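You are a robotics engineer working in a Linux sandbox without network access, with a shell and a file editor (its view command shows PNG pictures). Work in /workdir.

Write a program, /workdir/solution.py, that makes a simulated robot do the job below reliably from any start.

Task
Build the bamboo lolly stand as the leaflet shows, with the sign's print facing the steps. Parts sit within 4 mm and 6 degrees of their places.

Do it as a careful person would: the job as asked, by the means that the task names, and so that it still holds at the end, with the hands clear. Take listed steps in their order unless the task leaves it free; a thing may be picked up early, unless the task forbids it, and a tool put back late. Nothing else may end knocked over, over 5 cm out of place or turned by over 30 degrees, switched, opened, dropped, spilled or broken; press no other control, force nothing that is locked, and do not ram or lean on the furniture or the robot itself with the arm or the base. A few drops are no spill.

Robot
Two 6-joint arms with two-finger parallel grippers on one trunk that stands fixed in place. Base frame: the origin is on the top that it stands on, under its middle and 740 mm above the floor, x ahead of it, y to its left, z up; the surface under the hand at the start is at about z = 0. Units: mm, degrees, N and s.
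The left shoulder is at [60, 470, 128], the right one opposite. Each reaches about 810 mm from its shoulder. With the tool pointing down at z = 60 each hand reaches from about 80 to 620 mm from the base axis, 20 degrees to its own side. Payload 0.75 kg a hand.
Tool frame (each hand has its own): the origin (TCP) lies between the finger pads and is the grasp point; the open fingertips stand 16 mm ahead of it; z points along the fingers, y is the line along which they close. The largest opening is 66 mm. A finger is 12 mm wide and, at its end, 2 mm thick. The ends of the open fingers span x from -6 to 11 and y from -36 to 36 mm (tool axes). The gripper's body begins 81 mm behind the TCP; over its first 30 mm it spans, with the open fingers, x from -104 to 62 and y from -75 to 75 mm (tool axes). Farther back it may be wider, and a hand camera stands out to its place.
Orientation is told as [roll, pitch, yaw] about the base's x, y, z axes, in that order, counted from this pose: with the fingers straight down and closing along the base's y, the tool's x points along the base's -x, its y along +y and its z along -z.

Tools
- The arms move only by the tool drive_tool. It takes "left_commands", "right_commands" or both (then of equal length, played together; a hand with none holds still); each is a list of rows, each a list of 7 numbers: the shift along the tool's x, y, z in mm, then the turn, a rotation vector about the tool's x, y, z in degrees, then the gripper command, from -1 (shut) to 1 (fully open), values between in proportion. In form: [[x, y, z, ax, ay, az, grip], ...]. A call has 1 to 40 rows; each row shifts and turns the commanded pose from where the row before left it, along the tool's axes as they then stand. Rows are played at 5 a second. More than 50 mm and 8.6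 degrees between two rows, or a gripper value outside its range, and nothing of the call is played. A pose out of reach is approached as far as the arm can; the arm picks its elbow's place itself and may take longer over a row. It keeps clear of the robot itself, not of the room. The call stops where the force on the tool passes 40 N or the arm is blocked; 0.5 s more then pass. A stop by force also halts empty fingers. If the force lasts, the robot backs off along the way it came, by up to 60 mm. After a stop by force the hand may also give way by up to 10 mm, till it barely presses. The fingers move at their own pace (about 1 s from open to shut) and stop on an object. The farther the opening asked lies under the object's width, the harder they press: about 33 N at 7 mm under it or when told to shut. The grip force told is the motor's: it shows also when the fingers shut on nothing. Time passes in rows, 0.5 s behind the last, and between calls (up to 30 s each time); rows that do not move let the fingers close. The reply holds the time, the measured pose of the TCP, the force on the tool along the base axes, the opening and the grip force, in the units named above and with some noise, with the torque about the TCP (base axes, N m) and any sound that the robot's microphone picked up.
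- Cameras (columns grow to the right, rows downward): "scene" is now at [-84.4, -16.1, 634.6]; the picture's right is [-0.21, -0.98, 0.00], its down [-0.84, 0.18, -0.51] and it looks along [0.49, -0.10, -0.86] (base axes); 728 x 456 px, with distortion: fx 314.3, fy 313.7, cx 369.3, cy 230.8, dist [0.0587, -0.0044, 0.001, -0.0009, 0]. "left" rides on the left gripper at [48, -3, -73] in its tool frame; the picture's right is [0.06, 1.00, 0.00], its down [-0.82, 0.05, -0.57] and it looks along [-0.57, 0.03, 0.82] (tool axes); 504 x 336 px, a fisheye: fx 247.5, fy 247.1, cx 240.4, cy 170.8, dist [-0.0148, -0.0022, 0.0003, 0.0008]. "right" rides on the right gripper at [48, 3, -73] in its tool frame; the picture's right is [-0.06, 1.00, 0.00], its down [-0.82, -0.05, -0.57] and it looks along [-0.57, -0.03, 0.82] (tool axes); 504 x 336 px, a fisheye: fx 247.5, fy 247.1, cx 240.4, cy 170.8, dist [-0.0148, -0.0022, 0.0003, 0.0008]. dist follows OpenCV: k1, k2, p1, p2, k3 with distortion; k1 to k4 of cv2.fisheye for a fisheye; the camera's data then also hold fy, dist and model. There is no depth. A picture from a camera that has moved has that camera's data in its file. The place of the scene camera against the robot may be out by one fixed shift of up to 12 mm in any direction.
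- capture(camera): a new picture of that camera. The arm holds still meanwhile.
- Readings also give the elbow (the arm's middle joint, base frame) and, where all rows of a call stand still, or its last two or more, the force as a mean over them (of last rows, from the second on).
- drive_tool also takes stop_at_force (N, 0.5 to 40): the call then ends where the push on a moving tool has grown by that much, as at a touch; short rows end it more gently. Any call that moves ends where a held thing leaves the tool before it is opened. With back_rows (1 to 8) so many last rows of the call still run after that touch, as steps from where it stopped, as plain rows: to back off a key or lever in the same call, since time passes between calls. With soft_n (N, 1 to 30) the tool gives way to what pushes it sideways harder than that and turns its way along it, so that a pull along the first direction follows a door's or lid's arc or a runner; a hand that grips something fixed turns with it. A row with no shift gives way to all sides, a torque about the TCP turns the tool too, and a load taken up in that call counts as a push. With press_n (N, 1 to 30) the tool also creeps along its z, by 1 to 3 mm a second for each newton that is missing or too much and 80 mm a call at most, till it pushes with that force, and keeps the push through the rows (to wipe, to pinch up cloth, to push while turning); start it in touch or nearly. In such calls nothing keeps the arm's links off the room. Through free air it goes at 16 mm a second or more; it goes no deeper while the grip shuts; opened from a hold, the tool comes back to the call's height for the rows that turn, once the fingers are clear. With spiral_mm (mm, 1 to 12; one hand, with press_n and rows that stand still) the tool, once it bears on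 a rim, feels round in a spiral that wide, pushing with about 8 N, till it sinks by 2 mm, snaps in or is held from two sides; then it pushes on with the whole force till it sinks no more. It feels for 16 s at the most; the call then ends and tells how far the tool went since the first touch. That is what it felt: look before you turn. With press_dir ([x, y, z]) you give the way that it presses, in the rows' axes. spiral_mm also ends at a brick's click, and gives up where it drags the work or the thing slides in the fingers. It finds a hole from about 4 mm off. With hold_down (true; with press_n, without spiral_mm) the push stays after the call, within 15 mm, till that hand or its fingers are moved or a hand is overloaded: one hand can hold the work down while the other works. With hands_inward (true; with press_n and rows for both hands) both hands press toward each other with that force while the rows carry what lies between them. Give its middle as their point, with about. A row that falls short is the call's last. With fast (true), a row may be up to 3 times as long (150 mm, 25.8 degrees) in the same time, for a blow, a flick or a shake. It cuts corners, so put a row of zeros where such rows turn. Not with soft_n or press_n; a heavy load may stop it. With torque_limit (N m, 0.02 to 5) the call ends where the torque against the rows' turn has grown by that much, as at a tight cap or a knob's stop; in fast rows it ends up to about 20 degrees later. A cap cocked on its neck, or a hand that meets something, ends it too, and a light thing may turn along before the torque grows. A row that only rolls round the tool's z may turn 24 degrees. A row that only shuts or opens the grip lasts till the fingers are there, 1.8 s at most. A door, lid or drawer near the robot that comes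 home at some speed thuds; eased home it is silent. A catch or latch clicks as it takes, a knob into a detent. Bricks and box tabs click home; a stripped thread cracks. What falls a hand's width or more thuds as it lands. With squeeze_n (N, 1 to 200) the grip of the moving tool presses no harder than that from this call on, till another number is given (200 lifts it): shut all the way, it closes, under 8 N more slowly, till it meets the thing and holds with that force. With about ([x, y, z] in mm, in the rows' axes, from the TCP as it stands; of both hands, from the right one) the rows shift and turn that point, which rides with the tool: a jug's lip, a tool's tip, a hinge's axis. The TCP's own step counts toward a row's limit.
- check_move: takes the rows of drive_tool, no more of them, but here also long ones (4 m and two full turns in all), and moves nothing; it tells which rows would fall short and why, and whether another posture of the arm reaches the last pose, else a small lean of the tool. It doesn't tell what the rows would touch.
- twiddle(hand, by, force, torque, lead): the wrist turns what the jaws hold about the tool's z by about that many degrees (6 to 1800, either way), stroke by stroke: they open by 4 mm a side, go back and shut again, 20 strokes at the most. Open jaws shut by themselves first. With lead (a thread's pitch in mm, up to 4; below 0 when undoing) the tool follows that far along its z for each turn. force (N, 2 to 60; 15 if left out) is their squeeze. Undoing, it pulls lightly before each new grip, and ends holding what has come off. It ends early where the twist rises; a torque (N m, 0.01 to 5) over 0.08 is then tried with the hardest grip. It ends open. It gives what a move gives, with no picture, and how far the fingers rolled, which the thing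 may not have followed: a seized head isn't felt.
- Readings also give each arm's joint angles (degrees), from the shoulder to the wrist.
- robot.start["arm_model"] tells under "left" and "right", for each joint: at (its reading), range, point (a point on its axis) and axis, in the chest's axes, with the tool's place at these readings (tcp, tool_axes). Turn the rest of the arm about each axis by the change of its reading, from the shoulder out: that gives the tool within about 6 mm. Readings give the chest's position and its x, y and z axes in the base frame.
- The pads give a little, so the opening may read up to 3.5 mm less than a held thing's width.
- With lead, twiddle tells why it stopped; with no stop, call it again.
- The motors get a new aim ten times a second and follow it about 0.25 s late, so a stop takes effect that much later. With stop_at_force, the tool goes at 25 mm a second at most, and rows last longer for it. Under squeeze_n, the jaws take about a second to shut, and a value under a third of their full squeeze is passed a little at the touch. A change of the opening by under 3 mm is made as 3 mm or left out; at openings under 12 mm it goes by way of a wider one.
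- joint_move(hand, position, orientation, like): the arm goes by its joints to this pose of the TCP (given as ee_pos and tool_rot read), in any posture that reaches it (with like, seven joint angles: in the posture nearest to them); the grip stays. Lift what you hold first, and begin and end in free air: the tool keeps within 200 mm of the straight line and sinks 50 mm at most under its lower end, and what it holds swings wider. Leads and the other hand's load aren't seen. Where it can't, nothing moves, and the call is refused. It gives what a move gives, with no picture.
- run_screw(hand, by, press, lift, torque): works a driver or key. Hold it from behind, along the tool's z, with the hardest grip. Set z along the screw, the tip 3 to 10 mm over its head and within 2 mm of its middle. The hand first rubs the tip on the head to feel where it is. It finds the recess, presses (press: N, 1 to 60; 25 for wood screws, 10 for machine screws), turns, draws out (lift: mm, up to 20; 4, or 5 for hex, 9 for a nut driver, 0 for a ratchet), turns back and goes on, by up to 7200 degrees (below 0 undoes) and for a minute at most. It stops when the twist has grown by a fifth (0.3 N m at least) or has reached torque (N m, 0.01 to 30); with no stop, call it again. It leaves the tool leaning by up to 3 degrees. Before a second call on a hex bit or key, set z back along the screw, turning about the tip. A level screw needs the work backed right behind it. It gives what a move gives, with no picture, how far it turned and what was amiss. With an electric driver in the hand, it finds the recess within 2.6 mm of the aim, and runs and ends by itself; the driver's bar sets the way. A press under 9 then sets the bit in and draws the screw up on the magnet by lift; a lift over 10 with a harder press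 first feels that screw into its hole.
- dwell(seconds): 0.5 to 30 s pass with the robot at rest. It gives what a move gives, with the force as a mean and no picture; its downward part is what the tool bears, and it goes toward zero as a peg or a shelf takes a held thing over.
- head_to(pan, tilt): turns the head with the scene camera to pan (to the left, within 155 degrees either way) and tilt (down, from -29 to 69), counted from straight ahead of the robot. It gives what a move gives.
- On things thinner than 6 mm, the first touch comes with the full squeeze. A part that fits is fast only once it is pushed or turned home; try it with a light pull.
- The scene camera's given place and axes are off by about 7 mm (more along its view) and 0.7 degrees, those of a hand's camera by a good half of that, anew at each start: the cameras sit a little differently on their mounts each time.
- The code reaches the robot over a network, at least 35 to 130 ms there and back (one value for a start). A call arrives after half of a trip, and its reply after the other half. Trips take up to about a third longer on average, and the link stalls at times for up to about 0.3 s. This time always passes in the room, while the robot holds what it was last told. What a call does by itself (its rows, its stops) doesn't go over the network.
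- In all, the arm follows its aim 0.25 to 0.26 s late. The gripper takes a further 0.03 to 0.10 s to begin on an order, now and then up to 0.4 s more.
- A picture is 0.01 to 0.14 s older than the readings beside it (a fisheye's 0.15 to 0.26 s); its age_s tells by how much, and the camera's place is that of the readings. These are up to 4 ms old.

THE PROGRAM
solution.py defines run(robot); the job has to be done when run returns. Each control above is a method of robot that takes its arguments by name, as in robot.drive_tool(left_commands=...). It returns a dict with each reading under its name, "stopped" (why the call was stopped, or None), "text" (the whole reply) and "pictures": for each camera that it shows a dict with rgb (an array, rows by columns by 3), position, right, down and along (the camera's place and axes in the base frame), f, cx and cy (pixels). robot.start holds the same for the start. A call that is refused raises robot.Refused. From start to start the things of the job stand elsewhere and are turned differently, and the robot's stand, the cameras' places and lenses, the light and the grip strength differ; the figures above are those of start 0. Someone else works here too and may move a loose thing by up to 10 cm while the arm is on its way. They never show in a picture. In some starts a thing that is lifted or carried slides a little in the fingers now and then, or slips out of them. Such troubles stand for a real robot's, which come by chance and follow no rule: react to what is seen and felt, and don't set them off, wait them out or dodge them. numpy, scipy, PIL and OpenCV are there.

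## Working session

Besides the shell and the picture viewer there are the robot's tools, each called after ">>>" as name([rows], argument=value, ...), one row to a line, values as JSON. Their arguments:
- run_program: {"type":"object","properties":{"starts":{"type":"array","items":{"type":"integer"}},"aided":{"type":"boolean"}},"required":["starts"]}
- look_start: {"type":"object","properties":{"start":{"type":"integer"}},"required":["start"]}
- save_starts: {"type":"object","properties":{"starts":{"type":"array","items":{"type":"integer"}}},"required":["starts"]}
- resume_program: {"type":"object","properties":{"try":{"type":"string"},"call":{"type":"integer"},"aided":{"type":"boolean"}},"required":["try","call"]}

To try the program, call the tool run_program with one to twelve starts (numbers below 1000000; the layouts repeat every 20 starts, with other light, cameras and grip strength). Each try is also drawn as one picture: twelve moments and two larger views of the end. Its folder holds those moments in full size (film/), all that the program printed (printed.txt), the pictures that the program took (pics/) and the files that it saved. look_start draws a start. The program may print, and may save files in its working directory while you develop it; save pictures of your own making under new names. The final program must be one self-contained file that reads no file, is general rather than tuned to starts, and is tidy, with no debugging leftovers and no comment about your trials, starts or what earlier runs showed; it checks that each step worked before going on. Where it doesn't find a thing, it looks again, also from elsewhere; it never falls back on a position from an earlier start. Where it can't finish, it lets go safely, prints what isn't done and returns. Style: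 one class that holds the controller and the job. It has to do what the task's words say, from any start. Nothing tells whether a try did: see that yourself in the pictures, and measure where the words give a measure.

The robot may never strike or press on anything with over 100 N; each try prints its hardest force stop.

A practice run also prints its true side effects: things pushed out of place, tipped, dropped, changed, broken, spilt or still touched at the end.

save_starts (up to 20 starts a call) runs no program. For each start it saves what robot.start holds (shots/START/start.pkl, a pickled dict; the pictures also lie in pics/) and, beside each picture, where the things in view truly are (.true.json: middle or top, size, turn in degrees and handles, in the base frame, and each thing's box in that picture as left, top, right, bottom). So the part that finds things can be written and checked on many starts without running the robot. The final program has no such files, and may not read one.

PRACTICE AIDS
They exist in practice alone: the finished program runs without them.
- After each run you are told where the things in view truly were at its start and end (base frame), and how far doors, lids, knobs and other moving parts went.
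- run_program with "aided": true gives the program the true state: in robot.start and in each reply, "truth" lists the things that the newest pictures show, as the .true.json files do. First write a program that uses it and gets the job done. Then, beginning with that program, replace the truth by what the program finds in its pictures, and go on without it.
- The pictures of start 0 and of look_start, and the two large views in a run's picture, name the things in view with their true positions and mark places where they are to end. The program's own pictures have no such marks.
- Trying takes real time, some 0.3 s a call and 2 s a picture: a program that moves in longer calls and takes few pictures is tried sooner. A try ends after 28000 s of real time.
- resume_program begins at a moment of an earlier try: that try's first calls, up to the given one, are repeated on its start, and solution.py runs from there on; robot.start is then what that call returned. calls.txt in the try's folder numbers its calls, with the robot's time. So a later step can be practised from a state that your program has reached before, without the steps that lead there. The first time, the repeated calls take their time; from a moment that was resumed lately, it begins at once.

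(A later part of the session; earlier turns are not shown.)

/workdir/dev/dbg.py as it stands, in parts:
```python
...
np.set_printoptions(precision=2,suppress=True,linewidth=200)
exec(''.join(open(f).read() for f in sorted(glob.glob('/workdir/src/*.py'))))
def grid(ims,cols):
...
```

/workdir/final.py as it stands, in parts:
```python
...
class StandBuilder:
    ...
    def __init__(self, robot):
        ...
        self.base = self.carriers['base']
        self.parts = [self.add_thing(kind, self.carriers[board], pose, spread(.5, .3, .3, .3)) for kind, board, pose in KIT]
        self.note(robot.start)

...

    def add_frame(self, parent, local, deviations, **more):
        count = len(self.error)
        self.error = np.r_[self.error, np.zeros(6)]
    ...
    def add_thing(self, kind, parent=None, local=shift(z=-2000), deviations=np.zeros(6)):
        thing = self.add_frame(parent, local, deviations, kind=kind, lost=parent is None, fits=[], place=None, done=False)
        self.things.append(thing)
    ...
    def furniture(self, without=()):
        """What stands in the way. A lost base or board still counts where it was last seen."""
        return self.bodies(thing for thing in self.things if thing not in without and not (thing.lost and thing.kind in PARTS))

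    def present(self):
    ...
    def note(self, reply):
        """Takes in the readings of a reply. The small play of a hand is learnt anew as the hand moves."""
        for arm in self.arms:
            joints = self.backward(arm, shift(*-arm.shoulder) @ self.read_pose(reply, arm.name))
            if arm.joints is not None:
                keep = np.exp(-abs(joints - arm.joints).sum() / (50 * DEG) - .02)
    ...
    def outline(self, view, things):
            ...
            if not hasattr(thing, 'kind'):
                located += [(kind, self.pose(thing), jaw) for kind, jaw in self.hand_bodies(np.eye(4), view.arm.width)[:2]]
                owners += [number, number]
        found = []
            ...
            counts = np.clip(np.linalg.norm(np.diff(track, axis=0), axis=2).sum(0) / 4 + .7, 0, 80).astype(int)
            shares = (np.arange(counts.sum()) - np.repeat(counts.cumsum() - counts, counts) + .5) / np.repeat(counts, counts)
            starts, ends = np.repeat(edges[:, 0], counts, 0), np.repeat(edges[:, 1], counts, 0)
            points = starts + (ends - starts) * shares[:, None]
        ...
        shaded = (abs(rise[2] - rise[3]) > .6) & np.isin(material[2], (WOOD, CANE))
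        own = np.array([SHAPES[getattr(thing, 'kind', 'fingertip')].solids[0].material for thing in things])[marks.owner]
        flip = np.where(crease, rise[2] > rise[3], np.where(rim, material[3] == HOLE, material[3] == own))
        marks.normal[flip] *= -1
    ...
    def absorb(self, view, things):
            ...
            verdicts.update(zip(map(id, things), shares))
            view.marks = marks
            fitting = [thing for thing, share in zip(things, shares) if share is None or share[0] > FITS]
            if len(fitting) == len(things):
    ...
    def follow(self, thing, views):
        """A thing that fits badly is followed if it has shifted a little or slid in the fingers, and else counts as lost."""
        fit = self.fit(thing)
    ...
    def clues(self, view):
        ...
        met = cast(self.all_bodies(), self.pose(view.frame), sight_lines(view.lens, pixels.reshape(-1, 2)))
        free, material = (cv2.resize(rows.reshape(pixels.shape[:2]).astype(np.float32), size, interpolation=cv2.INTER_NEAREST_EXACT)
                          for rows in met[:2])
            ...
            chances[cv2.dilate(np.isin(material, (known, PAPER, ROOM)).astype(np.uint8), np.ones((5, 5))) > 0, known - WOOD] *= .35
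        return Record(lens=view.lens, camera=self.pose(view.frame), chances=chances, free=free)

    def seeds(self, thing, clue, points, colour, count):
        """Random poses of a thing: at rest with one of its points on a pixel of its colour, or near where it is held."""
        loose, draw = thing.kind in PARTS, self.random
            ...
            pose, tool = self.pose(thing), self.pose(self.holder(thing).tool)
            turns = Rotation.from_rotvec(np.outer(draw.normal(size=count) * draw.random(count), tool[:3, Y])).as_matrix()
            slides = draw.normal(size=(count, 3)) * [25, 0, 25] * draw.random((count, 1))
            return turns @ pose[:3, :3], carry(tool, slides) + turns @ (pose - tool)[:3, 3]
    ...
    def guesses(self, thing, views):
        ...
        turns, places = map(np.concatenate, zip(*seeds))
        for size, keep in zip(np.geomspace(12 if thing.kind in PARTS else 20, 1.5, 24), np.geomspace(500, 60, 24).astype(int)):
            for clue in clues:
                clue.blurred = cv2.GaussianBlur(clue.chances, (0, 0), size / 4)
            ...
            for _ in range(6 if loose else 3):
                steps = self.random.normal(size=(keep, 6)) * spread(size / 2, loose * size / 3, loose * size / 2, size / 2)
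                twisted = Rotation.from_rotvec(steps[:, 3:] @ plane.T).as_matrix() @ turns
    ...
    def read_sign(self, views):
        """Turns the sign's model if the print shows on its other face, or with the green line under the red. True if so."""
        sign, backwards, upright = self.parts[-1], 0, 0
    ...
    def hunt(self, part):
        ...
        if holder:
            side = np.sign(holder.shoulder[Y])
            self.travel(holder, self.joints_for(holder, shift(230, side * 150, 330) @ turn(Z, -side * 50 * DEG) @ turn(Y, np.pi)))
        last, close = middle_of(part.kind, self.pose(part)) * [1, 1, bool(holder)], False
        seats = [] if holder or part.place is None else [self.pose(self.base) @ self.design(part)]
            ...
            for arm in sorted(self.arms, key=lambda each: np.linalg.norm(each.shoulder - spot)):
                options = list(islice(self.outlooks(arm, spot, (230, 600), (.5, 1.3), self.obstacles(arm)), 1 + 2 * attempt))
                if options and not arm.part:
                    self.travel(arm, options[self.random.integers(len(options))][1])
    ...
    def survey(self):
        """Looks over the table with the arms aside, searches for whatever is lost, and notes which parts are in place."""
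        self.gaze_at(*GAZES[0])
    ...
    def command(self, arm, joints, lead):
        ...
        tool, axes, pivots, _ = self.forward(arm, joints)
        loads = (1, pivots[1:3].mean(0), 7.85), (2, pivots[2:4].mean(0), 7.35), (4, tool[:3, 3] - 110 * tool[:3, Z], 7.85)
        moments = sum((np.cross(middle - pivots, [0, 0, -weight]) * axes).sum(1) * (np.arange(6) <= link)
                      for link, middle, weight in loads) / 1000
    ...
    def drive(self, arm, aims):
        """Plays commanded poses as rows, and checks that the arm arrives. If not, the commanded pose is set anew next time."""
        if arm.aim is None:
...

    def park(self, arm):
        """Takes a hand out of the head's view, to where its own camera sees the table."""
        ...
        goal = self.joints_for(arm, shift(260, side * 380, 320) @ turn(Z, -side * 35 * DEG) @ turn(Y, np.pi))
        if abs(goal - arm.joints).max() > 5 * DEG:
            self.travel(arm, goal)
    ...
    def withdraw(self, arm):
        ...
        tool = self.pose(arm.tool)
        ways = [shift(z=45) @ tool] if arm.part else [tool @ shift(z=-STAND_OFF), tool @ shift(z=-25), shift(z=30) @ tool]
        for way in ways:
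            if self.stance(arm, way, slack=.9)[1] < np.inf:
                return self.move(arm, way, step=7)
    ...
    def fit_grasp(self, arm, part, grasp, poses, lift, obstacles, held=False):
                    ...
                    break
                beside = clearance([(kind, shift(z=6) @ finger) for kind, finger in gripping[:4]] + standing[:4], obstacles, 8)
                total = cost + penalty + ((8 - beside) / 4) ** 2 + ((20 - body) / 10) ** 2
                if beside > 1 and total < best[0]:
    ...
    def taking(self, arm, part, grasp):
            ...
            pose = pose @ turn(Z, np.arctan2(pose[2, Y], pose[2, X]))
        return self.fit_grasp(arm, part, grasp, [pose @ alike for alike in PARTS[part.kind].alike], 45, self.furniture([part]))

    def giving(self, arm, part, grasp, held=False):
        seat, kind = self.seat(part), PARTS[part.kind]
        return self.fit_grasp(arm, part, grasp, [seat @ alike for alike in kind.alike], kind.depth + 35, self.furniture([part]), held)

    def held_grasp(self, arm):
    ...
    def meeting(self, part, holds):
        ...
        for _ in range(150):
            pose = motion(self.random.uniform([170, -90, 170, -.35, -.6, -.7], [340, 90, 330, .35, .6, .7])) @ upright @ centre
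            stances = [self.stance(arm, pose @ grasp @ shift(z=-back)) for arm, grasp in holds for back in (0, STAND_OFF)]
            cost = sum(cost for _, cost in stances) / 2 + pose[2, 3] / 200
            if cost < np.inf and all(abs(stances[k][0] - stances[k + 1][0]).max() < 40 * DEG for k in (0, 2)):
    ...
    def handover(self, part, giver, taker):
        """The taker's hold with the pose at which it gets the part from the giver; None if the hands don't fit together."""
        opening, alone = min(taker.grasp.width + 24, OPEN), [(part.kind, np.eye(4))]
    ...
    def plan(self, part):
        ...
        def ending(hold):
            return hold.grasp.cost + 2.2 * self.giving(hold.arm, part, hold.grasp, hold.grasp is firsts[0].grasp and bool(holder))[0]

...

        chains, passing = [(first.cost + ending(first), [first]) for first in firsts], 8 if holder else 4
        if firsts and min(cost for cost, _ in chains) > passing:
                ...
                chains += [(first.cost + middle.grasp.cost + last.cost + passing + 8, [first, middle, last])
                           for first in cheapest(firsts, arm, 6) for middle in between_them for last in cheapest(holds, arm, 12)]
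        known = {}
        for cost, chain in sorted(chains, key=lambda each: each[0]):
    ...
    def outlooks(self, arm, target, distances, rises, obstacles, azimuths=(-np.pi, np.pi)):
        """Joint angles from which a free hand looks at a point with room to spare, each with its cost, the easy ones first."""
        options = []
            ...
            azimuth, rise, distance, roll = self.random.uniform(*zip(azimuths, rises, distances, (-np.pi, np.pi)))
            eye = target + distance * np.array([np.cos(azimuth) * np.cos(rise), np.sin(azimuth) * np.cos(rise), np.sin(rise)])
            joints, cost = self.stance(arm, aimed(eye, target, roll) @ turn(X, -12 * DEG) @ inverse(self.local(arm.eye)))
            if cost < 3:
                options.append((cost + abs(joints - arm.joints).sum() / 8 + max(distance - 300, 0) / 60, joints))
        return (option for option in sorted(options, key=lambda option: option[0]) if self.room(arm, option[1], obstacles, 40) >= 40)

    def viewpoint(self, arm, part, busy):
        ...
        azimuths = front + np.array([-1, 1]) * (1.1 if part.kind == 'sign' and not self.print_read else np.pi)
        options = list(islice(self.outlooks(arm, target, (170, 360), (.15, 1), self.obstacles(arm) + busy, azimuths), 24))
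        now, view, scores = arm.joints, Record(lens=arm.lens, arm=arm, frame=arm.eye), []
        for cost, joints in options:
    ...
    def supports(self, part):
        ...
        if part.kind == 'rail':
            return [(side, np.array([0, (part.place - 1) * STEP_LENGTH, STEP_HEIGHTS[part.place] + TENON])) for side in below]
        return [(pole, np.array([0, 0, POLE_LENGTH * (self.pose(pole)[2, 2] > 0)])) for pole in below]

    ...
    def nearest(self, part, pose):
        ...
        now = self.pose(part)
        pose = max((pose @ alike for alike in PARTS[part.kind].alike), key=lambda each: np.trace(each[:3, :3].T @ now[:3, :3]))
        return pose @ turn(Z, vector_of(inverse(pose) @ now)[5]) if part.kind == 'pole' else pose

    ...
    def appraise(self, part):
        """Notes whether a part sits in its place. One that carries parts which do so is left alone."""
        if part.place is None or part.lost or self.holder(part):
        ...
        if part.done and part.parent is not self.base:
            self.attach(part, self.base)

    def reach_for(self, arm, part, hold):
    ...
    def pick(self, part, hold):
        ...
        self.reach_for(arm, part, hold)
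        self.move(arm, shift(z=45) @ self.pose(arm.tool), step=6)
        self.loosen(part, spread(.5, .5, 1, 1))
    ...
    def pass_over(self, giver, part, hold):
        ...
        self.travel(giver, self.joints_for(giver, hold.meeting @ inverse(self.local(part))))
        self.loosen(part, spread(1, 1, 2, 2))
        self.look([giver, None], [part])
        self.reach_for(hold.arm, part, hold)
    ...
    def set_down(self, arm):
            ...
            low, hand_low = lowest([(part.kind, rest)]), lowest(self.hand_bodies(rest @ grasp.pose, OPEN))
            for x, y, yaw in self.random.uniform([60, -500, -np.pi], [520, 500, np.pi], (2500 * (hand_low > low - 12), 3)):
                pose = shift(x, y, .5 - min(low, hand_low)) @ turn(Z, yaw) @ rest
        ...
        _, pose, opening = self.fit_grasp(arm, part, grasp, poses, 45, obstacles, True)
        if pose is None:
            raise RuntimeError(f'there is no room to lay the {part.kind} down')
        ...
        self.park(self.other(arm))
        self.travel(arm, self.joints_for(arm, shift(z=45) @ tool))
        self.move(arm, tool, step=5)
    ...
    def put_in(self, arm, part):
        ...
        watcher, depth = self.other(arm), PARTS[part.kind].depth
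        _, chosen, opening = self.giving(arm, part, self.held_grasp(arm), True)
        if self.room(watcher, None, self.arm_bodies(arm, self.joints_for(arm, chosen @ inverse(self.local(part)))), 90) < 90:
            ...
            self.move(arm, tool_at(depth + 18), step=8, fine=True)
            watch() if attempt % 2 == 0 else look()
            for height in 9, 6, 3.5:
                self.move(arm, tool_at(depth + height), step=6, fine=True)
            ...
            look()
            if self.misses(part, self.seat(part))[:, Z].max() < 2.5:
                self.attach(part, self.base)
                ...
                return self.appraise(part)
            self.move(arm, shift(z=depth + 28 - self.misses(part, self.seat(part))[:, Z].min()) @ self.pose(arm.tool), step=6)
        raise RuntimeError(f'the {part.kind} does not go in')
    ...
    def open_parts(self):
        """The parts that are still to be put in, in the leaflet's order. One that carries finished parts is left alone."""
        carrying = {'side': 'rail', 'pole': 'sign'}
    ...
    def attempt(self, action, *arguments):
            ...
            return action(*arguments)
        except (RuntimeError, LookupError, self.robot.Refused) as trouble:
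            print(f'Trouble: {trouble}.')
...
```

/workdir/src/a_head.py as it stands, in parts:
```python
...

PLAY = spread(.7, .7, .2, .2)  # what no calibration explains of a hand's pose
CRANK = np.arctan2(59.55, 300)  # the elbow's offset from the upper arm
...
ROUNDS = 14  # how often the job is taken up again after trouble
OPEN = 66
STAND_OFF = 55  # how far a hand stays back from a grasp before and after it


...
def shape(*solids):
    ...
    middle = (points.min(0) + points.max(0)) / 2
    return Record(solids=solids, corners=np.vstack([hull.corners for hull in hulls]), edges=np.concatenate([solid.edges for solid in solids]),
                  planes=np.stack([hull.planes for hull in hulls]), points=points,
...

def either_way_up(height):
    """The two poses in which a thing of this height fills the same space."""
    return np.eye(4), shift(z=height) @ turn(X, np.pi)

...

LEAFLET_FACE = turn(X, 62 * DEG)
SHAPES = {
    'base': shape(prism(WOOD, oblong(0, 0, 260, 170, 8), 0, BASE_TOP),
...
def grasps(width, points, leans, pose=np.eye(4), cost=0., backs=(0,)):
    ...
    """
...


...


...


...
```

```bash
cd /workdir; cp -r src dev/src_ctx6; cd dev; python3 - <<'E'
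from ed import edit
edit('a_head.py',
("    return Record(solids=solids, corners","\n\ndef either_way_up"),
'''    return Record(solids=solids, edges=np.concatenate([solid.edges for solid in solids]),
                  corners=np.vstack([hull.corners for hull in hulls]), planes=np.stack([hull.planes for hull in hulls]),
                  points=points, middle=middle, radius=np.linalg.norm(points - middle, axis=1).max())
''',
("    return [Record(pose=shift(*point) @ pose","\n\ndef flat_grasps"),
'''    return [Record(pose=shift(*point) @ pose @ turn(Y, lean * DEG) @ turn(X, np.pi) @ turn(Z, roll)
                   @ shift(-back / 4, 0, -back),
                   width=width, cost=cost + extra + (lean / 70) ** 2 + (back / 8) ** 2)
            for *point, extra in points for lean in leans for roll in (0, np.pi) for back in backs]
''',
"    return [grasp for face in (0, np.pi) for grasp in grasps(width, points, LEANS[2:-2], pose @ turn(Y, face), 1, (8, 11, 13))]",
'''    return [grasp for face in (0, np.pi)
            for grasp in grasps(width, points, LEANS[2:-2], pose @ turn(Y, face), cost=1, backs=(8, 11, 13))]''',
("        depth=BASE_TOP - SIDE_FLOOR","        + flat_grasps(STEP_LENGTH"),
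'''        depth=BASE_TOP - SIDE_FLOOR, leeway=1.2, alike=[np.eye(4)],
        rests=[turn(Y, angle * DEG) for angle in (0, 90, -90)],
        grasps=grasps(11.7, [(0, 8, 52, 0), (0, 37, 70, .3), (0, -6, 52, .3), (0, 40, 52, .5)], LEANS, QUARTER_TURN)
        + grasps(11.7, [(0, -30, 22, .2), (0, 36, 30, 0)], range(-105, 106, 30), QUARTER_TURN @ turn(Y, np.pi), 1)
''',
"range(15, 121, 15), backs=(0, 9.5))),","\n                      range(15, 121, 15), backs=(0, 9.5))),",
"(0, 0, 40, .6)], \n","(0, 0, 40, .6)],\n",
"LEANS = range(-60, 61, 15)\nHALF_TURN = turn(Z, np.pi)\nPARTS","PARTS",
"LEAFLET_FACE = turn(X, 62 * DEG)\n","LEAFLET_FACE = turn(X, 62 * DEG)\n",
"PLAY = spread(.7","HALF_TURN, QUARTER_TURN = turn(Z, np.pi), turn(Z, np.pi / 2)\nPLAY = spread(.7",
"OPEN = 66\n","OPEN = 66\nLEANS = range(-60, 61, 15)  # of a hand on a part, in degrees\n",
("        for index in np.flatnonzero(np.linalg.norm(middles","    return least\n"),
'''        distances = np.linalg.norm(middles - middle_of(kind, pose), axis=1)
        for index in np.flatnonzero(distances < radii + one.radius + least):
            other_kind, other_pose = obstacles[index]
            other, relative = SHAPES[other_kind], inverse(other_pose) @ pose
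            own_foot = (kind, other_kind) == ('upper arm', 'arm foot')
            if not own_foot and gap(other, carry(relative, one.middle[None])) < one.radius + least:
                least = min(least, gap(other, carry(relative, one.points)),
                            gap(one, carry(inverse(relative), other.points)))
''')
edit('b_state.py',
"spread(.5, .3, .3, .3)) for kind, board, pose in KIT]","spread(.5, .3, .3, .3))\n                      for kind, board, pose in KIT]",
"deviations, kind=kind, lost=parent is None, fits=[], place=None, done=False)","deviations,\n                               kind=kind, lost=parent is None, fits=[], place=None, done=False)",
"for thing in self.things if thing not in without and not","for thing in self.things\n                           if thing not in without and not")
edit('c_vision.py',
"                located += [(kind, self.pose(thing), jaw) for kind, jaw in self.hand_bodies(np.eye(4), view.arm.width)[:2]]\n",
"                fingertips = self.hand_bodies(np.eye(4), view.arm.width)[:2]\n                located += [(kind, self.pose(thing), jaw) for kind, jaw in fingertips]\n",
"            shares = (np.arange(counts.sum()) - np.repeat(counts.cumsum() - counts, counts) + .5) / np.repeat(counts, counts)\n",
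"            numbers = np.arange(counts.sum()) - np.repeat(counts.cumsum() - counts, counts)\n            shares = (numbers + .5) / np.repeat(counts, counts)\n",
"        own = np.array([SHAPES[getattr(thing, 'kind', 'fingertip')].solids[0].material for thing in things])[marks.owner]\n",
"        kinds = [getattr(thing, 'kind', 'fingertip') for thing in things]\n        own = np.array([SHAPES[kind].solids[0].material for kind in kinds])[marks.owner]\n",
'"""A thing that fits badly is followed if it has shifted a little or slid in the fingers, and else counts as lost."""',
'"""A thing that fits badly is followed if it has shifted a little or slid in the fingers; else it is lost."""',
"            view.marks = marks\n","")
edit('d_search.py',
("        free, material = (cv2.resize","        return Record(lens=view.lens, camera"),
'''        coarse = [rows.reshape(pixels.shape[:2]).astype(np.float32) for rows in met[:2]]
        free, material = (cv2.resize(image, size, interpolation=cv2.INTER_NEAREST_EXACT) for image in coarse)
        chances = view.chances.copy()
        for known in WOOD, BLUE, CANE:
            explained = cv2.dilate(np.isin(material, (known, PAPER, ROOM)).astype(np.uint8), np.ones((5, 5)))
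            chances[explained > 0, known - WOOD] *= .35
''',
'"""Random poses of a thing: at rest with one of its points on a pixel of its colour, or near where it is held."""',
'"""Random poses of a thing: near where it is held, or at rest with a point on a pixel of its colour."""',
"            turns = Rotation.from_rotvec(np.outer(draw.normal(size=count) * draw.random(count), tool[:3, Y])).as_matrix()\n",
"            angles = draw.normal(size=count) * draw.random(count)\n            turns = Rotation.from_rotvec(np.outer(angles, tool[:3, Y])).as_matrix()\n",
"        for size, keep in zip(np.geomspace(12 if thing.kind in PARTS else 20, 1.5, 24), np.geomspace(500, 60, 24).astype(int)):\n",
"        sizes = np.geomspace(12 if thing.kind in PARTS else 20, 1.5, 24)\n        for size, keep in zip(sizes, np.geomspace(500, 60, 24).astype(int)):\n",
"self.random.normal(size=(keep, 6)) * spread(size / 2, loose * size / 3, loose * size / 2, size / 2)",
"self.random.normal(size=(keep, 6)) * size * spread(1 / 2, loose / 3, loose / 2, 1 / 2)",
'''"""Turns the sign's model if the print shows on its other face, or with the green line under the red. True if so."""''',
'''"""Turns the sign's model if its print shows on the other face or with green under red, and tells if it did."""''',
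("            side = np.sign(holder.shoulder[Y])\n","        last, close ="),
"            self.travel(holder, self.hovering(holder, 230, 150, 330, 50))\n",
"                options = list(islice(self.outlooks(arm, spot, (230, 600), (.5, 1.3), self.obstacles(arm)), 1 + 2 * attempt))\n",
"                outlooks = self.outlooks(arm, spot, (230, 600), (.5, 1.3), self.obstacles(arm))\n                options = list(islice(outlooks, 1 + 2 * attempt))\n",
'"""Looks over the table with the arms aside, searches for whatever is lost, and notes which parts are in place."""',
'"""Looks over the table with the arms aside, searches for what is lost, and notes which parts are in place."""')
edit('e_motion.py',
("        loads = (1, pivots","        moments = sum"),
'''        loads = ((1, pivots[1:3].mean(0), 7.85), (2, pivots[2:4].mean(0), 7.35),
                 (4, tool[:3, 3] - 110 * tool[:3, Z], 7.85))  # each link with its middle and its weight
''',
'"""Plays commanded poses as rows, and checks that the arm arrives. If not, the commanded pose is set anew next time."""',
'"""Plays commanded poses as rows and checks that the arm arrives; if not, its aim is set anew next time."""',
("    def park(self, arm):","        if abs(goal - arm.joints)"),
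'''    def hovering(self, arm, ahead, outward, height, inward):
        """The joints for a hand that points down on its own side of the table, turned inward by some degrees."""
        side = np.sign(arm.shoulder[Y])
        tool = shift(ahead, side * outward, height) @ turn(Z, -side * inward * DEG) @ turn(Y, np.pi)
        return self.joints_for(arm, tool)

    def park(self, arm):
        """Takes a hand out of the head's view, to where its own camera sees the table."""
        goal = self.hovering(arm, 260, 380, 320, 35)
''',
("        ways = [shift(z=45) @ tool] if arm.part","            if self.stance(arm, way"),
'''        backwards = [tool @ shift(z=-STAND_OFF), tool @ shift(z=-25), shift(z=30) @ tool]
        for way in [shift(z=LIFT) @ tool] if arm.part else backwards:
''')
edit('a_head.py',"STAND_OFF = 55","LIFT = 45  # how far a part is raised straight up when it is taken\nSTAND_OFF = 55")
edit('f_plan.py',
"                beside = clearance([(kind, shift(z=6) @ finger) for kind, finger in gripping[:4]] + standing[:4], obstacles, 8)\n",
"                fingers = [(kind, shift(z=6) @ finger) for kind, finger in gripping[:4]] + standing[:4]\n                beside = clearance(fingers, obstacles, 8)\n",
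"        return self.fit_grasp(arm, part, grasp, [pose @ alike for alike in PARTS[part.kind].alike], 45, self.furniture([part]))\n",
"        poses = [pose @ alike for alike in PARTS[part.kind].alike]\n        return self.fit_grasp(arm, part, grasp, poses, LIFT, self.furniture([part]))\n",
"        return self.fit_grasp(arm, part, grasp, [seat @ alike for alike in kind.alike], kind.depth + 35, self.furniture([part]), held)\n",
"        poses = [seat @ alike for alike in kind.alike]\n        return self.fit_grasp(arm, part, grasp, poses, kind.depth + 35, self.furniture([part]), held)\n",
("            pose = motion(self.random.uniform([170","            cost = sum(cost"),
'''            place = motion(self.random.uniform([170, -90, 170, -.35, -.6, -.7], [340, 90, 330, .35, .6, .7]))
            pose = place @ upright @ centre
            stances = [self.stance(arm, pose @ grasp @ shift(z=-back))
                       for arm, grasp in holds for back in (0, STAND_OFF)]
''',
'''"""The taker's hold with the pose at which it gets the part from the giver; None if the hands don't fit together."""''',
'''"""The taker's hold, with the pose at which it gets the part; None if the two hands don't fit together."""''',
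("            return hold.grasp.cost + 2.2","        chains, passing"),
'''            held = bool(holder) and hold is firsts[0]
            return hold.grasp.cost + 2.2 * self.giving(hold.arm, part, hold.grasp, held)[0]

        def cheapest(some, arm, count):
            possible = [hold for hold in some if hold.arm is arm and hold.cost < np.inf]
            return sorted(possible, key=lambda hold: hold.cost)[:count]

''',
"for first in cheapest(firsts, arm, 6) for middle in between_them for last in cheapest(holds, arm, 12)]",
"for first in cheapest(firsts, arm, 6) for middle in between_them\n                           for last in cheapest(holds, arm, 12)]",
'"""Joint angles from which a free hand looks at a point with room to spare, each with its cost, the easy ones first."""',
'"""Costs and joint angles at which a free hand looks at a point with room to spare, the easy ones first."""',
("            eye = target + distance *","            if cost < 3:"),
'''            eye = target + distance * (turn(Z, azimuth) @ turn(Y, -rise))[:3, X]
            tool = aimed(eye, target, roll) @ turn(X, -12 * DEG) @ inverse(self.local(arm.eye))
            joints, cost = self.stance(arm, tool)
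''',
"        return (option for option in sorted(options, key=lambda option: option[0]) if self.room(arm, option[1], obstacles, 40) >= 40)\n",
"        options.sort(key=lambda option: option[0])\n        return ((cost, joints) for cost, joints in options if self.room(arm, joints, obstacles, 40) >= 40)\n",
"        options = list(islice(self.outlooks(arm, target, (170, 360), (.15, 1), self.obstacles(arm) + busy, azimuths), 24))\n",
"        outlooks = self.outlooks(arm, target, (170, 360), (.15, 1), self.obstacles(arm) + busy, azimuths)\n        options = list(islice(outlooks, 24))\n")
edit('g_job.py',
"            return [(side, np.array([0, (part.place - 1) * STEP_LENGTH, STEP_HEIGHTS[part.place] + TENON])) for side in below]\n",
"            tenon = np.array([0, (part.place - 1) * STEP_LENGTH, STEP_HEIGHTS[part.place] + TENON])\n            return [(side, tenon) for side in below]\n",
"        pose = max((pose @ alike for alike in PARTS[part.kind].alike), key=lambda each: np.trace(each[:3, :3].T @ now[:3, :3]))\n",
"        poses = [pose @ alike for alike in PARTS[part.kind].alike]\n        pose = max(poses, key=lambda each: np.trace(each[:3, :3].T @ now[:3, :3]))\n",
("            for x, y, yaw in self.random.uniform([60","        if pose is None:"),
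'''            count = 2500 if hand_low > low - 12 else 0
            for x, y, yaw in self.random.uniform([60, -500, -np.pi], [520, 500, np.pi], (count, 3)):
                pose = shift(x, y, .5 - min(low, hand_low)) @ turn(Z, yaw) @ rest
                bodies = [(part.kind, pose)] + self.hand_bodies(pose @ grasp.pose, OPEN)
                if self.stance(arm, pose @ grasp.pose)[1] < 3 and clearance(bodies, obstacles, 15) >= 15:
                    poses.append(pose)
        _, pose, opening = self.fit_grasp(arm, part, grasp, poses, LIFT, obstacles, held=True)
''',
"self.joints_for(arm, shift(z=45) @ tool)","self.joints_for(arm, shift(z=LIFT) @ tool)",
"self.move(arm, shift(z=45) @ self.pose(arm.tool), step=6)","self.move(arm, shift(z=LIFT) @ self.pose(arm.tool), step=6)",
("        _, chosen, opening = self.giving(arm, part, self.held_grasp(arm), True)","        self.loosen(part, spread(1, 1, 2, 2))\n        self.loosen(self.base"),
'''        _, chosen, opening = self.giving(arm, part, self.held_grasp(arm), held=True)
        seated = chosen @ inverse(self.local(part))
        if self.room(watcher, None, self.arm_bodies(arm, self.joints_for(arm, seated)), 90) < 90:
            self.park(watcher)
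        watcher.opening = OPEN
        self.travel(arm, self.joints_for(arm, shift(z=depth + 35) @ seated))
''',
("            if self.misses(part, self.seat(part))[:, Z].max() < 2.5:","                self.attach(part, self.base)\n                self.loosen(part, spread(.7, 1, 1.5"),
'''            heights = self.misses(part, self.seat(part))[:, Z]
            if heights.max() < 2.5:
''',
"shift(z=depth + 28 - self.misses(part, self.seat(part))[:, Z].min())","shift(z=depth + 28 - heights.min())",
'''"""The parts that are still to be put in, in the leaflet's order. One that carries finished parts is left alone."""''',
'''"""The parts still to be put in, in the leaflet's order. One that carries finished parts is left alone."""''',
"            watch() if attempt % 2 == 0 else look()\n",
"            if attempt % 2 == 0:\n                watch()\n            else:\n                look()\n",
"except (RuntimeError, LookupError, self.robot.Refused)","except (RuntimeError, LookupError, ValueError, self.robot.Refused)",
'"""Notes whether a part sits in its place. One that carries parts which do so is left alone."""','"""Notes whether a part sits in its place."""',
"        for arm in self.arms:\n            if arm.part:\n                self.attempt(self.set_down, arm)",
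"        for arm in self.arms * 3:\n            if arm.part:\n                self.attempt(self.set_down, arm)")
edit('/workdir/dev/dbg.py',"sorted(glob.glob('/workdir/src/*.py'))))","sorted(glob.glob('/workdir/src/*.py'))).replace('            shares = self.judge(len(things), marks)','            view.marks = marks; shares = self.judge(len(things), marks)'))")
E
cd ..; ./build.sh final; awk 'length>120{print FNR":"$0}' final.py; cd dev; python3 t32.py; python3 t19.py 4 12; python3 view.py 022_start6 63.0
```

```text
1682 final.py
[ 37.6  114.42  -0.39  -0.01  -0.    -3.12]
('right', array([-106.38,    0.  ,   17.8 ]), np.float64(11.19745279420806), 56) [-4.66  0.    9.12] 3.7785990238189697
4 19s siL(0,8,52 l0)0.4/0.2 siL(0,37,70 l15)>(0,-30,22 l135)0.4/inf raR(0,0,10 l15)0.2/0.6 raR(4,0,9 l30)0.2/0.7 raR(-26,0,10 l0)>(-29,0,9 l30)3.3/0.2 poL(0,0,110 l15)0.0/0.0 poL(0,0,110 l15)0.0/0.0 siR(30,0,40 l30)>(-30,0,40 l30)0.9/0.2
12 19s siL(0,8,52 l0)0.3/0.3 siL(0,8,52 l0)0.5/0.0 raR(0,0,10 l15)0.2/0.1 raR(4,0,9 l30)0.2/0.3 raR(26,0,10 l0)>(-29,0,9 l30)3.3/0.2 poL(0,0,110 l15)0.0/0.0 poL(0,0,110 l15)0.0/0.0 siR(30,0,40 l30)>(-30,0,40 l30)0.8/0.2
63.0 b:-- pb:-- rb:75 s:-- s:-- r:99 r:99 r:-- p:-- p:-- s:-- F:0.98
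```

```bash
cd /workdir; ./build.sh
```

```text
1682 final.py
```

>>> run_program(starts=[100,101,102,103,104,105,106,107,108,109,110,111], aided=false)

```text
start 100: the program ran to its end; ended at 734 s after 472 calls; force stops 0; side effects: none; picture: runs/023_start100/film.png
truly, at the start (base frame, mm): lolly stand base middle [321.0, -57.0, 12.0], turned 93.0 degrees; stepped side middle [307.0, 331.0, 57.0], turned -90.0 degrees; bamboo pole middle [414.0, 330.0, 80.0], turned -90.0 degrees; stepped side middle [306.0, 231.0, 57.0], turned -90.0 degrees; bamboo pole middle [413.0, 230.0, 80.0], turned -90.0 degrees; slotted rail middle [273.0, -396.0, 23.0], turned -79.0 degrees; slotted rail middle [334.0, -384.0, 23.0], turned -79.0 degrees; slotted rail middle [394.0, -372.0, 23.0], turned -79.0 degrees; price sign middle [452.0, -360.0, 48.0], turned -79.0 degrees; rail board middle [359.0, -379.0, 12.0], turned -79.0 degrees; pole board middle [341.0, 280.0, 8.0], turned -90.0 degrees; lolly stand leaflet middle [616.0, -10.0, 133.0], turned -90.0 degrees
truly, at the end (base frame, mm): lolly stand base middle [321.0, -57.0, 12.0], turned 93.0 degrees; stepped side middle [336.0, 30.0, 60.0], turned 93.0 degrees; bamboo pole middle [252.0, 40.0, 83.0], turned -109.0 degrees; stepped side middle [345.0, -140.0, 60.0], turned 93.0 degrees; bamboo pole middle [263.0, -160.0, 83.0], turned 155.0 degrees; slotted rail middle [378.0, -53.0, 53.0], turned 93.0 degrees; slotted rail middle [340.0, -56.0, 78.0], turned -87.0 degrees; slotted rail middle [303.0, -57.0, 103.0], turned -87.0 degrees; price sign middle [257.0, -59.0, 182.0], turned 93.0 degrees; rail board middle [359.0, -379.0, 12.0], turned -79.0 degrees; pole board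 middle [341.0, 281.0, 8.0], turned -91.0 degrees
The stand is built.
calls 472 shots 221 clock 733 real 1274 cpu 91

start 101: the program ran to its end; ended at 729 s after 436 calls; force stops 0; side effects: none; picture: runs/023_start101/film.png
truly, at the start (base frame, mm): lolly stand base middle [277.0, 56.0, 12.0], turned 88.0 degrees; stepped side middle [268.0, 433.0, 57.0], turned -104.0 degrees; bamboo pole middle [371.0, 407.0, 80.0], turned -104.0 degrees; stepped side middle [244.0, 336.0, 57.0], turned -104.0 degrees; bamboo pole middle [347.0, 310.0, 80.0], turned -104.0 degrees; slotted rail middle [212.0, -230.0, 23.0], turned -89.0 degrees; slotted rail middle [274.0, -229.0, 23.0], turned -89.0 degrees; slotted rail middle [336.0, -229.0, 23.0], turned -89.0 degrees; price sign middle [395.0, -228.0, 48.0], turned -89.0 degrees; lolly stand leaflet middle [549.0, 42.0, 133.0], turned -91.0 degrees; pole board middle [290.0, 376.0, 8.0], turned -104.0 degrees; rail board middle [300.0, -229.0, 12.0], turned -89.0 degrees
truly, at the end (base frame, mm): lolly stand base middle [277.0, 56.0, 12.0], turned 88.0 degrees; stepped side middle [299.0, 141.0, 60.0], turned 88.0 degrees; bamboo pole middle [217.0, 159.0, 83.0], turned -154.0 degrees; stepped side middle [292.0, -29.0, 60.0], turned 88.0 degrees; bamboo pole middle [208.0, -41.0, 83.0], turned -118.0 degrees; slotted rail middle [333.0, 55.0, 53.0], turned 88.0 degrees; price sign middle [212.0, 59.0, 182.0], turned 87.0 degrees; pole board middle [289.0, 376.0, 8.0], turned -104.0 degrees; rail board middle [301.0, -229.0, 12.0], turned -89.0 degrees
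The stand is built.
calls 436 shots 205 clock 728 real 1224 cpu 102

start 102: the program ran to its end; ended at 708 s after 481 calls; force stops 0; side effects: none; picture: runs/023_start102/film.png
truly, at the start (base frame, mm): lolly stand base middle [325.0, -49.0, 12.0], turned -85.0 degrees; stepped side middle [260.0, 307.0, 57.0], turned -91.0 degrees; bamboo pole middle [367.0, 305.0, 80.0], turned -91.0 degrees; stepped side middle [258.0, 207.0, 57.0], turned -91.0 degrees; bamboo pole middle [365.0, 205.0, 80.0], turned -91.0 degrees; slotted rail middle [213.0, -338.0, 23.0], turned -91.0 degrees; slotted rail middle [275.0, -340.0, 23.0], turned -91.0 degrees; slotted rail middle [337.0, -341.0, 23.0], turned -91.0 degrees; price sign middle [396.0, -342.0, 48.0], turned -91.0 degrees; pole board middle [294.0, 256.0, 8.0], turned -91.0 degrees; rail board middle [301.0, -340.0, 12.0], turned -91.0 degrees; lolly stand leaflet middle [576.0, -80.0, 133.0], turned -92.0 degrees
truly, at the end (base frame, mm): lolly stand base middle [325.0, -48.0, 12.0], turned -85.0 degrees; stepped side middle [300.0, 35.0, 60.0], turned -85.0 degrees; bamboo pole middle [381.0, 56.0, 83.0], turned -86.0 degrees; stepped side middle [314.0, -134.0, 60.0], turned -85.0 degrees; bamboo pole middle [397.0, -143.0, 83.0], turned -35.0 degrees; slotted rail middle [270.0, -52.0, 53.0], turned 95.0 degrees; slotted rail middle [307.0, -49.0, 78.0], turned -86.0 degrees; slotted rail middle [345.0, -46.0, 103.0], turned -86.0 degrees; price sign middle [389.0, -43.0, 182.0], turned -85.0 degrees; rail board middle [301.0, -340.0, 12.0], turned -91.0 degrees; pole board middle [294.0, 256.0, 8.0], turned -91.0 degrees
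The stand is built.
calls 481 shots 228 clock 707 real 1300 cpu 110

start 103: the program ran to its end; ended at 749 s after 516 calls; force stops 0; side effects: none; picture: runs/023_start103/film.png
truly, at the start (base frame, mm): lolly stand base middle [239.0, -26.0, 12.0], turned 169.0 degrees; stepped side middle [251.0, 361.0, 57.0], turned -86.0 degrees; bamboo pole middle [358.0, 368.0, 80.0], turned -86.0 degrees; stepped side middle [258.0, 261.0, 57.0], turned -86.0 degrees; bamboo pole middle [365.0, 268.0, 80.0], turned -86.0 degrees; slotted rail middle [221.0, -322.0, 23.0], turned -92.0 degrees; slotted rail middle [283.0, -324.0, 23.0], turned -92.0 degrees; slotted rail middle [345.0, -326.0, 23.0], turned -92.0 degrees; price sign middle [403.0, -329.0, 48.0], turned -92.0 degrees; lolly stand leaflet middle [557.0, -96.0, 133.0], turned -87.0 degrees; rail board middle [309.0, -325.0, 12.0], turned -92.0 degrees; pole board middle [290.0, 313.0, 8.0], turned -86.0 degrees
truly, at the end (base frame, mm): lolly stand base middle [239.0, -26.0, 12.0], turned 169.0 degrees; stepped side middle [160.0, 9.0, 60.0], turned 169.0 degrees; bamboo pole middle [129.0, -69.0, 83.0], turned -160.0 degrees; stepped side middle [326.0, -24.0, 60.0], turned 169.0 degrees; bamboo pole middle [325.0, -108.0, 83.0], turned 110.0 degrees; slotted rail middle [250.0, 30.0, 53.0], turned -11.0 degrees; slotted rail middle [242.0, -8.0, 78.0], turned 169.0 degrees; slotted rail middle [236.0, -44.0, 103.0], turned 169.0 degrees; price sign middle [226.0, -88.0, 182.0], turned 169.0 degrees; rail board middle [309.0, -325.0, 12.0], turned -92.0 degrees; pole board middle [289.0, 314.0, 8.0], turned -86.0 degrees
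The stand is built.
calls 516 shots 250 clock 748 real 1323 cpu 104

start 104: the program ran to its end; ended at 1043 s after 663 calls; force stops 0; side effects: none; picture: runs/023_start104/film.png
truly, at the start (base frame, mm): lolly stand base middle [336.0, 81.0, 12.0], turned 17.0 degrees; stepped side middle [315.0, 429.0, 57.0], turned -93.0 degrees; bamboo pole middle [422.0, 423.0, 80.0], turned -93.0 degrees; stepped side middle [309.0, 329.0, 57.0], turned -93.0 degrees; bamboo pole middle [416.0, 323.0, 80.0], turned -93.0 degrees; slotted rail middle [276.0, -234.0, 23.0], turned -99.0 degrees; slotted rail middle [337.0, -244.0, 23.0], turned -99.0 degrees; slotted rail middle [399.0, -253.0, 23.0], turned -99.0 degrees; price sign middle [457.0, -263.0, 48.0], turned -99.0 degrees; pole board middle [347.0, 377.0, 8.0], turned -93.0 degrees; rail board middle [363.0, -248.0, 12.0], turned -99.0 degrees; lolly stand leaflet middle [627.0, 70.0, 133.0], turned -90.0 degrees
truly, at the end (base frame, mm): lolly stand base middle [336.0, 77.0, 12.0], turned 19.0 degrees; stepped side middle [262.0, 32.0, 60.0], turned 19.0 degrees; bamboo pole middle [220.0, 105.0, 83.0], turned -140.0 degrees; stepped side middle [423.0, 86.0, 60.0], turned 19.0 degrees; bamboo pole middle [411.0, 169.0, 83.0], turned -104.0 degrees; slotted rail middle [354.0, 24.0, 53.0], turned 19.0 degrees; slotted rail middle [342.0, 59.0, 78.0], turned 19.0 degrees; slotted rail middle [330.0, 95.0, 103.0], turned 19.0 degrees; price sign middle [315.0, 137.0, 182.0], turned 19.0 degrees; pole board middle [347.0, 377.0, 8.0], turned -93.0 degrees; rail board middle [362.0, -248.0, 12.0], turned -99.0 degrees
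The stand is built.
calls 663 shots 309 clock 1042 real 1768 cpu 139

start 105: the program ran to its end; ended at 731 s after 457 calls; force stops 0; side effects: none; picture: runs/023_start105/film.png
truly, at the start (base frame, mm): lolly stand base middle [361.0, -56.0, 12.0], turned 93.0 degrees; stepped side middle [310.0, 284.0, 57.0], turned -89.0 degrees; bamboo pole middle [417.0, 286.0, 80.0], turned -89.0 degrees; stepped side middle [312.0, 184.0, 57.0], turned -89.0 degrees; bamboo pole middle [419.0, 186.0, 80.0], turned -89.0 degrees; slotted rail middle [266.0, -336.0, 23.0], turned -91.0 degrees; slotted rail middle [328.0, -338.0, 23.0], turned -91.0 degrees; slotted rail middle [390.0, -339.0, 23.0], turned -91.0 degrees; price sign middle [449.0, -341.0, 48.0], turned -91.0 degrees; pole board middle [346.0, 234.0, 8.0], turned -89.0 degrees; lolly stand leaflet middle [613.0, -45.0, 133.0], turned -86.0 degrees; rail board middle [354.0, -339.0, 12.0], turned -91.0 degrees
truly, at the end (base frame, mm): lolly stand base middle [361.0, -56.0, 12.0], turned 93.0 degrees; stepped side middle [375.0, 30.0, 60.0], turned 93.0 degrees; bamboo pole middle [291.0, 40.0, 83.0], turned -111.0 degrees; stepped side middle [384.0, -140.0, 60.0], turned 93.0 degrees; bamboo pole middle [302.0, -160.0, 83.0], turned 152.0 degrees; slotted rail middle [418.0, -52.0, 53.0], turned 93.0 degrees; slotted rail middle [379.0, -54.0, 78.0], turned -87.0 degrees; slotted rail middle [342.0, -56.0, 103.0], turned -87.0 degrees; price sign middle [297.0, -59.0, 182.0], turned 93.0 degrees; rail board middle [354.0, -339.0, 12.0], turned -92.0 degrees; pole board middle [346.0, 234.0, 8.0], turned -89.0 degrees
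The stand is built.
calls 457 shots 215 clock 730 real 1225 cpu 96

start 106: the program ran to its end; ended at 705 s after 439 calls; force stops 0; side effects: none; picture: runs/023_start106/film.png
truly, at the start (base frame, mm): lolly stand base middle [336.0, 46.0, 12.0], turned -156.0 degrees; stepped side middle [297.0, 436.0, 57.0], turned -82.0 degrees; bamboo pole middle [403.0, 451.0, 80.0], turned -82.0 degrees; stepped side middle [312.0, 337.0, 57.0], turned -82.0 degrees; bamboo pole middle [417.0, 353.0, 80.0], turned -82.0 degrees; slotted rail middle [271.0, -267.0, 23.0], turned -88.0 degrees; slotted rail middle [333.0, -265.0, 23.0], turned -88.0 degrees; slotted rail middle [395.0, -262.0, 23.0], turned -88.0 degrees; price sign middle [454.0, -260.0, 48.0], turned -88.0 degrees; rail board middle [359.0, -264.0, 12.0], turned -88.0 degrees; lolly stand leaflet middle [613.0, 67.0, 133.0], turned -88.0 degrees; pole board middle [339.0, 391.0, 8.0], turned -82.0 degrees
truly, at the end (base frame, mm): lolly stand base middle [336.0, 46.0, 12.0], turned -156.0 degrees; stepped side middle [251.0, 28.0, 60.0], turned -156.0 degrees; bamboo pole middle [271.0, -53.0, 83.0], turned -112.0 degrees; stepped side middle [406.0, 98.0, 60.0], turned -156.0 degrees; bamboo pole middle [453.0, 28.0, 83.0], turned -160.0 degrees; slotted rail middle [313.0, 98.0, 53.0], turned 24.0 degrees; slotted rail middle [328.0, 63.0, 78.0], turned 24.0 degrees; slotted rail middle [344.0, 29.0, 103.0], turned -156.0 degrees; price sign middle [362.0, -12.0, 182.0], turned -156.0 degrees; pole board middle [339.0, 392.0, 8.0], turned -82.0 degrees; rail board middle [360.0, -264.0, 12.0], turned -88.0 degrees
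The stand is built.
calls 439 shots 208 clock 704 real 1203 cpu 91

start 107: the program ran to its end; ended at 736 s after 456 calls; force stops 0; side effects: none; picture: runs/023_start107/film.png
truly, at the start (base frame, mm): lolly stand base middle [322.0, -91.0, 12.0], turned 176.0 degrees; stepped side middle [299.0, 291.0, 57.0], turned -84.0 degrees; bamboo pole middle [405.0, 303.0, 80.0], turned -84.0 degrees; stepped side middle [309.0, 192.0, 57.0], turned -84.0 degrees; bamboo pole middle [416.0, 203.0, 80.0], turned -84.0 degrees; slotted rail middle [274.0, -354.0, 23.0], turned -92.0 degrees; slotted rail middle [336.0, -356.0, 23.0], turned -92.0 degrees; slotted rail middle [398.0, -358.0, 23.0], turned -92.0 degrees; price sign middle [457.0, -360.0, 48.0], turned -92.0 degrees; rail board middle [362.0, -356.0, 12.0], turned -92.0 degrees; pole board middle [339.0, 245.0, 8.0], turned -84.0 degrees; lolly stand leaflet middle [607.0, 30.0, 133.0], turned -87.0 degrees
truly, at the end (base frame, mm): lolly stand base middle [322.0, -91.0, 12.0], turned 176.0 degrees; stepped side middle [239.0, -67.0, 60.0], turned 176.0 degrees; bamboo pole middle [219.0, -149.0, 83.0], turned -23.0 degrees; stepped side middle [409.0, -78.0, 60.0], turned 176.0 degrees; bamboo pole middle [418.0, -162.0, 83.0], turned 154.0 degrees; slotted rail middle [327.0, -34.0, 53.0], turned -4.0 degrees; slotted rail middle [325.0, -72.0, 78.0], turned 176.0 degrees; slotted rail middle [322.0, -110.0, 103.0], turned 176.0 degrees; price sign middle [319.0, -156.0, 182.0], turned 176.0 degrees; rail board middle [362.0, -356.0, 12.0], turned -92.0 degrees; pole board middle [339.0, 245.0, 8.0], turned -84.0 degrees
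The stand is built.
calls 456 shots 212 clock 735 real 1249 cpu 101

start 108: the program ran to its end; ended at 736 s after 470 calls; force stops 0; side effects: none; picture: runs/023_start108/film.png
truly, at the start (base frame, mm): lolly stand base middle [311.0, 13.0, 12.0], turned -177.0 degrees; stepped side middle [249.0, 381.0, 57.0], turned -81.0 degrees; bamboo pole middle [355.0, 398.0, 80.0], turned -81.0 degrees; stepped side middle [265.0, 283.0, 57.0], turned -81.0 degrees; bamboo pole middle [371.0, 300.0, 80.0], turned -81.0 degrees; slotted rail middle [216.0, -295.0, 23.0], turned -88.0 degrees; slotted rail middle [278.0, -293.0, 23.0], turned -88.0 degrees; slotted rail middle [340.0, -290.0, 23.0], turned -88.0 degrees; price sign middle [399.0, -288.0, 48.0], turned -88.0 degrees; pole board middle [292.0, 338.0, 8.0], turned -81.0 degrees; rail board middle [304.0, -292.0, 12.0], turned -88.0 degrees; lolly stand leaflet middle [572.0, -13.0, 133.0], turned -88.0 degrees
truly, at the end (base frame, mm): lolly stand base middle [311.0, 13.0, 12.0], turned -177.0 degrees; stepped side middle [225.0, 27.0, 60.0], turned -177.0 degrees; bamboo pole middle [215.0, -57.0, 83.0], turned 176.0 degrees; stepped side middle [395.0, 37.0, 60.0], turned -177.0 degrees; bamboo pole middle [415.0, -45.0, 83.0], turned -137.0 degrees; slotted rail middle [308.0, 70.0, 53.0], turned 3.0 degrees; slotted rail middle [311.0, 33.0, 78.0], turned 3.0 degrees; slotted rail middle [312.0, -5.0, 103.0], turned -176.0 degrees; price sign middle [314.0, -51.0, 182.0], turned -177.0 degrees; pole board middle [291.0, 338.0, 8.0], turned -81.0 degrees; rail board middle [304.0, -292.0, 12.0], turned -88.0 degrees
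The stand is built.
calls 470 shots 221 clock 735 real 1299 cpu 97

start 109: the program ran to its end; ended at 679 s after 448 calls; force stops 0; side effects: none; picture: runs/023_start109/film.png
truly, at the start (base frame, mm): lolly stand base middle [311.0, -4.0, 12.0], turned -93.0 degrees; stepped side middle [314.0, 353.0, 57.0], turned -91.0 degrees; bamboo pole middle [421.0, 351.0, 80.0], turned -91.0 degrees; stepped side middle [313.0, 253.0, 57.0], turned -91.0 degrees; bamboo pole middle [420.0, 251.0, 80.0], turned -91.0 degrees; slotted rail middle [269.0, -305.0, 23.0], turned -85.0 degrees; slotted rail middle [331.0, -299.0, 23.0], turned -85.0 degrees; slotted rail middle [393.0, -294.0, 23.0], turned -85.0 degrees; price sign middle [451.0, -288.0, 48.0], turned -85.0 degrees; pole board middle [349.0, 302.0, 8.0], turned -91.0 degrees; rail board middle [357.0, -297.0, 12.0], turned -85.0 degrees; lolly stand leaflet middle [597.0, -30.0, 133.0], turned -90.0 degrees
truly, at the end (base frame, mm): lolly stand base middle [311.0, -4.0, 12.0], turned -93.0 degrees; stepped side middle [297.0, 82.0, 60.0], turned -93.0 degrees; bamboo pole middle [381.0, 93.0, 83.0], turned -95.0 degrees; stepped side middle [289.0, -88.0, 60.0], turned -93.0 degrees; bamboo pole middle [371.0, -107.0, 83.0], turned 146.0 degrees; slotted rail middle [256.0, -1.0, 53.0], turned -93.0 degrees; slotted rail middle [294.0, -3.0, 78.0], turned -93.0 degrees; slotted rail middle [332.0, -4.0, 103.0], turned -93.0 degrees; price sign middle [376.0, -6.0, 182.0], turned -93.0 degrees; pole board middle [349.0, 301.0, 8.0], turned -91.0 degrees; rail board middle [357.0, -297.0, 12.0], turned -85.0 degrees
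The stand is built.
calls 448 shots 214 clock 678 real 1167 cpu 91

start 110: the program ran to its end; ended at 716 s after 437 calls; force stops 0; side effects: none; picture: runs/023_start110/film.png
truly, at the start (base frame, mm): lolly stand base middle [287.0, 35.0, 12.0], turned -172.0 degrees; stepped side middle [266.0, 391.0, 57.0], turned -99.0 degrees; bamboo pole middle [372.0, 375.0, 80.0], turned -99.0 degrees; stepped side middle [251.0, 292.0, 57.0], turned -99.0 degrees; bamboo pole middle [356.0, 276.0, 80.0], turned -99.0 degrees; slotted rail middle [227.0, -277.0, 23.0], turned -101.0 degrees; slotted rail middle [288.0, -288.0, 23.0], turned -101.0 degrees; slotted rail middle [348.0, -300.0, 23.0], turned -101.0 degrees; price sign middle [406.0, -312.0, 48.0], turned -101.0 degrees; lolly stand leaflet middle [557.0, 102.0, 133.0], turned -95.0 degrees; rail board middle [313.0, -293.0, 12.0], turned -101.0 degrees; pole board middle [293.0, 336.0, 8.0], turned -99.0 degrees
truly, at the end (base frame, mm): lolly stand base middle [288.0, 35.0, 12.0], turned -172.0 degrees; stepped side middle [201.0, 41.0, 60.0], turned -172.0 degrees; bamboo pole middle [197.0, -43.0, 83.0], turned -151.0 degrees; stepped side middle [369.0, 66.0, 60.0], turned -172.0 degrees; bamboo pole middle [396.0, -14.0, 83.0], turned -151.0 degrees; slotted rail middle [280.0, 91.0, 53.0], turned 9.0 degrees; slotted rail middle [285.0, 54.0, 78.0], turned 8.0 degrees; slotted rail middle [291.0, 17.0, 103.0], turned -171.0 degrees; price sign middle [297.0, -28.0, 182.0], turned -172.0 degrees; pole board middle [292.0, 337.0, 8.0], turned -99.0 degrees; rail board middle [313.0, -294.0, 12.0], turned -101.0 degrees
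The stand is built.
calls 437 shots 202 clock 715 real 1203 cpu 94

start 111: the program ran to its end; ended at 810 s after 545 calls; force stops 0; side effects: none; picture: runs/023_start111/film.png
truly, at the start (base frame, mm): lolly stand base middle [315.0, -104.0, 12.0], turned -82.0 degrees; stepped side middle [312.0, 272.0, 57.0], turned -90.0 degrees; bamboo pole middle [419.0, 272.0, 80.0], turned -90.0 degrees; stepped side middle [311.0, 172.0, 57.0], turned -90.0 degrees; bamboo pole middle [418.0, 172.0, 80.0], turned -90.0 degrees; slotted rail middle [271.0, -414.0, 23.0], turned -87.0 degrees; slotted rail middle [333.0, -411.0, 23.0], turned -87.0 degrees; slotted rail middle [395.0, -409.0, 23.0], turned -87.0 degrees; price sign middle [454.0, -406.0, 48.0], turned -87.0 degrees; pole board middle [347.0, 222.0, 8.0], turned -90.0 degrees; lolly stand leaflet middle [609.0, -71.0, 133.0], turned -90.0 degrees; rail board middle [359.0, -410.0, 12.0], turned -87.0 degrees
truly, at the end (base frame, mm): lolly stand base middle [315.0, -104.0, 12.0], turned -82.0 degrees; stepped side middle [286.0, -22.0, 60.0], turned -82.0 degrees; bamboo pole middle [365.0, 4.0, 83.0], turned -50.0 degrees; stepped side middle [309.0, -190.0, 60.0], turned -82.0 degrees; bamboo pole middle [392.0, -193.0, 83.0], turned 121.0 degrees; slotted rail middle [260.0, -111.0, 53.0], turned 98.0 degrees; slotted rail middle [297.0, -106.0, 78.0], turned 98.0 degrees; slotted rail middle [335.0, -100.0, 103.0], turned -82.0 degrees; price sign middle [378.0, -95.0, 182.0], turned -82.0 degrees; rail board middle [359.0, -410.0, 12.0], turned -87.0 degrees; pole board middle [347.0, 223.0, 8.0], turned -90.0 degrees
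The stand is built.
calls 545 shots 256 clock 809 real 1397 cpu 117
```

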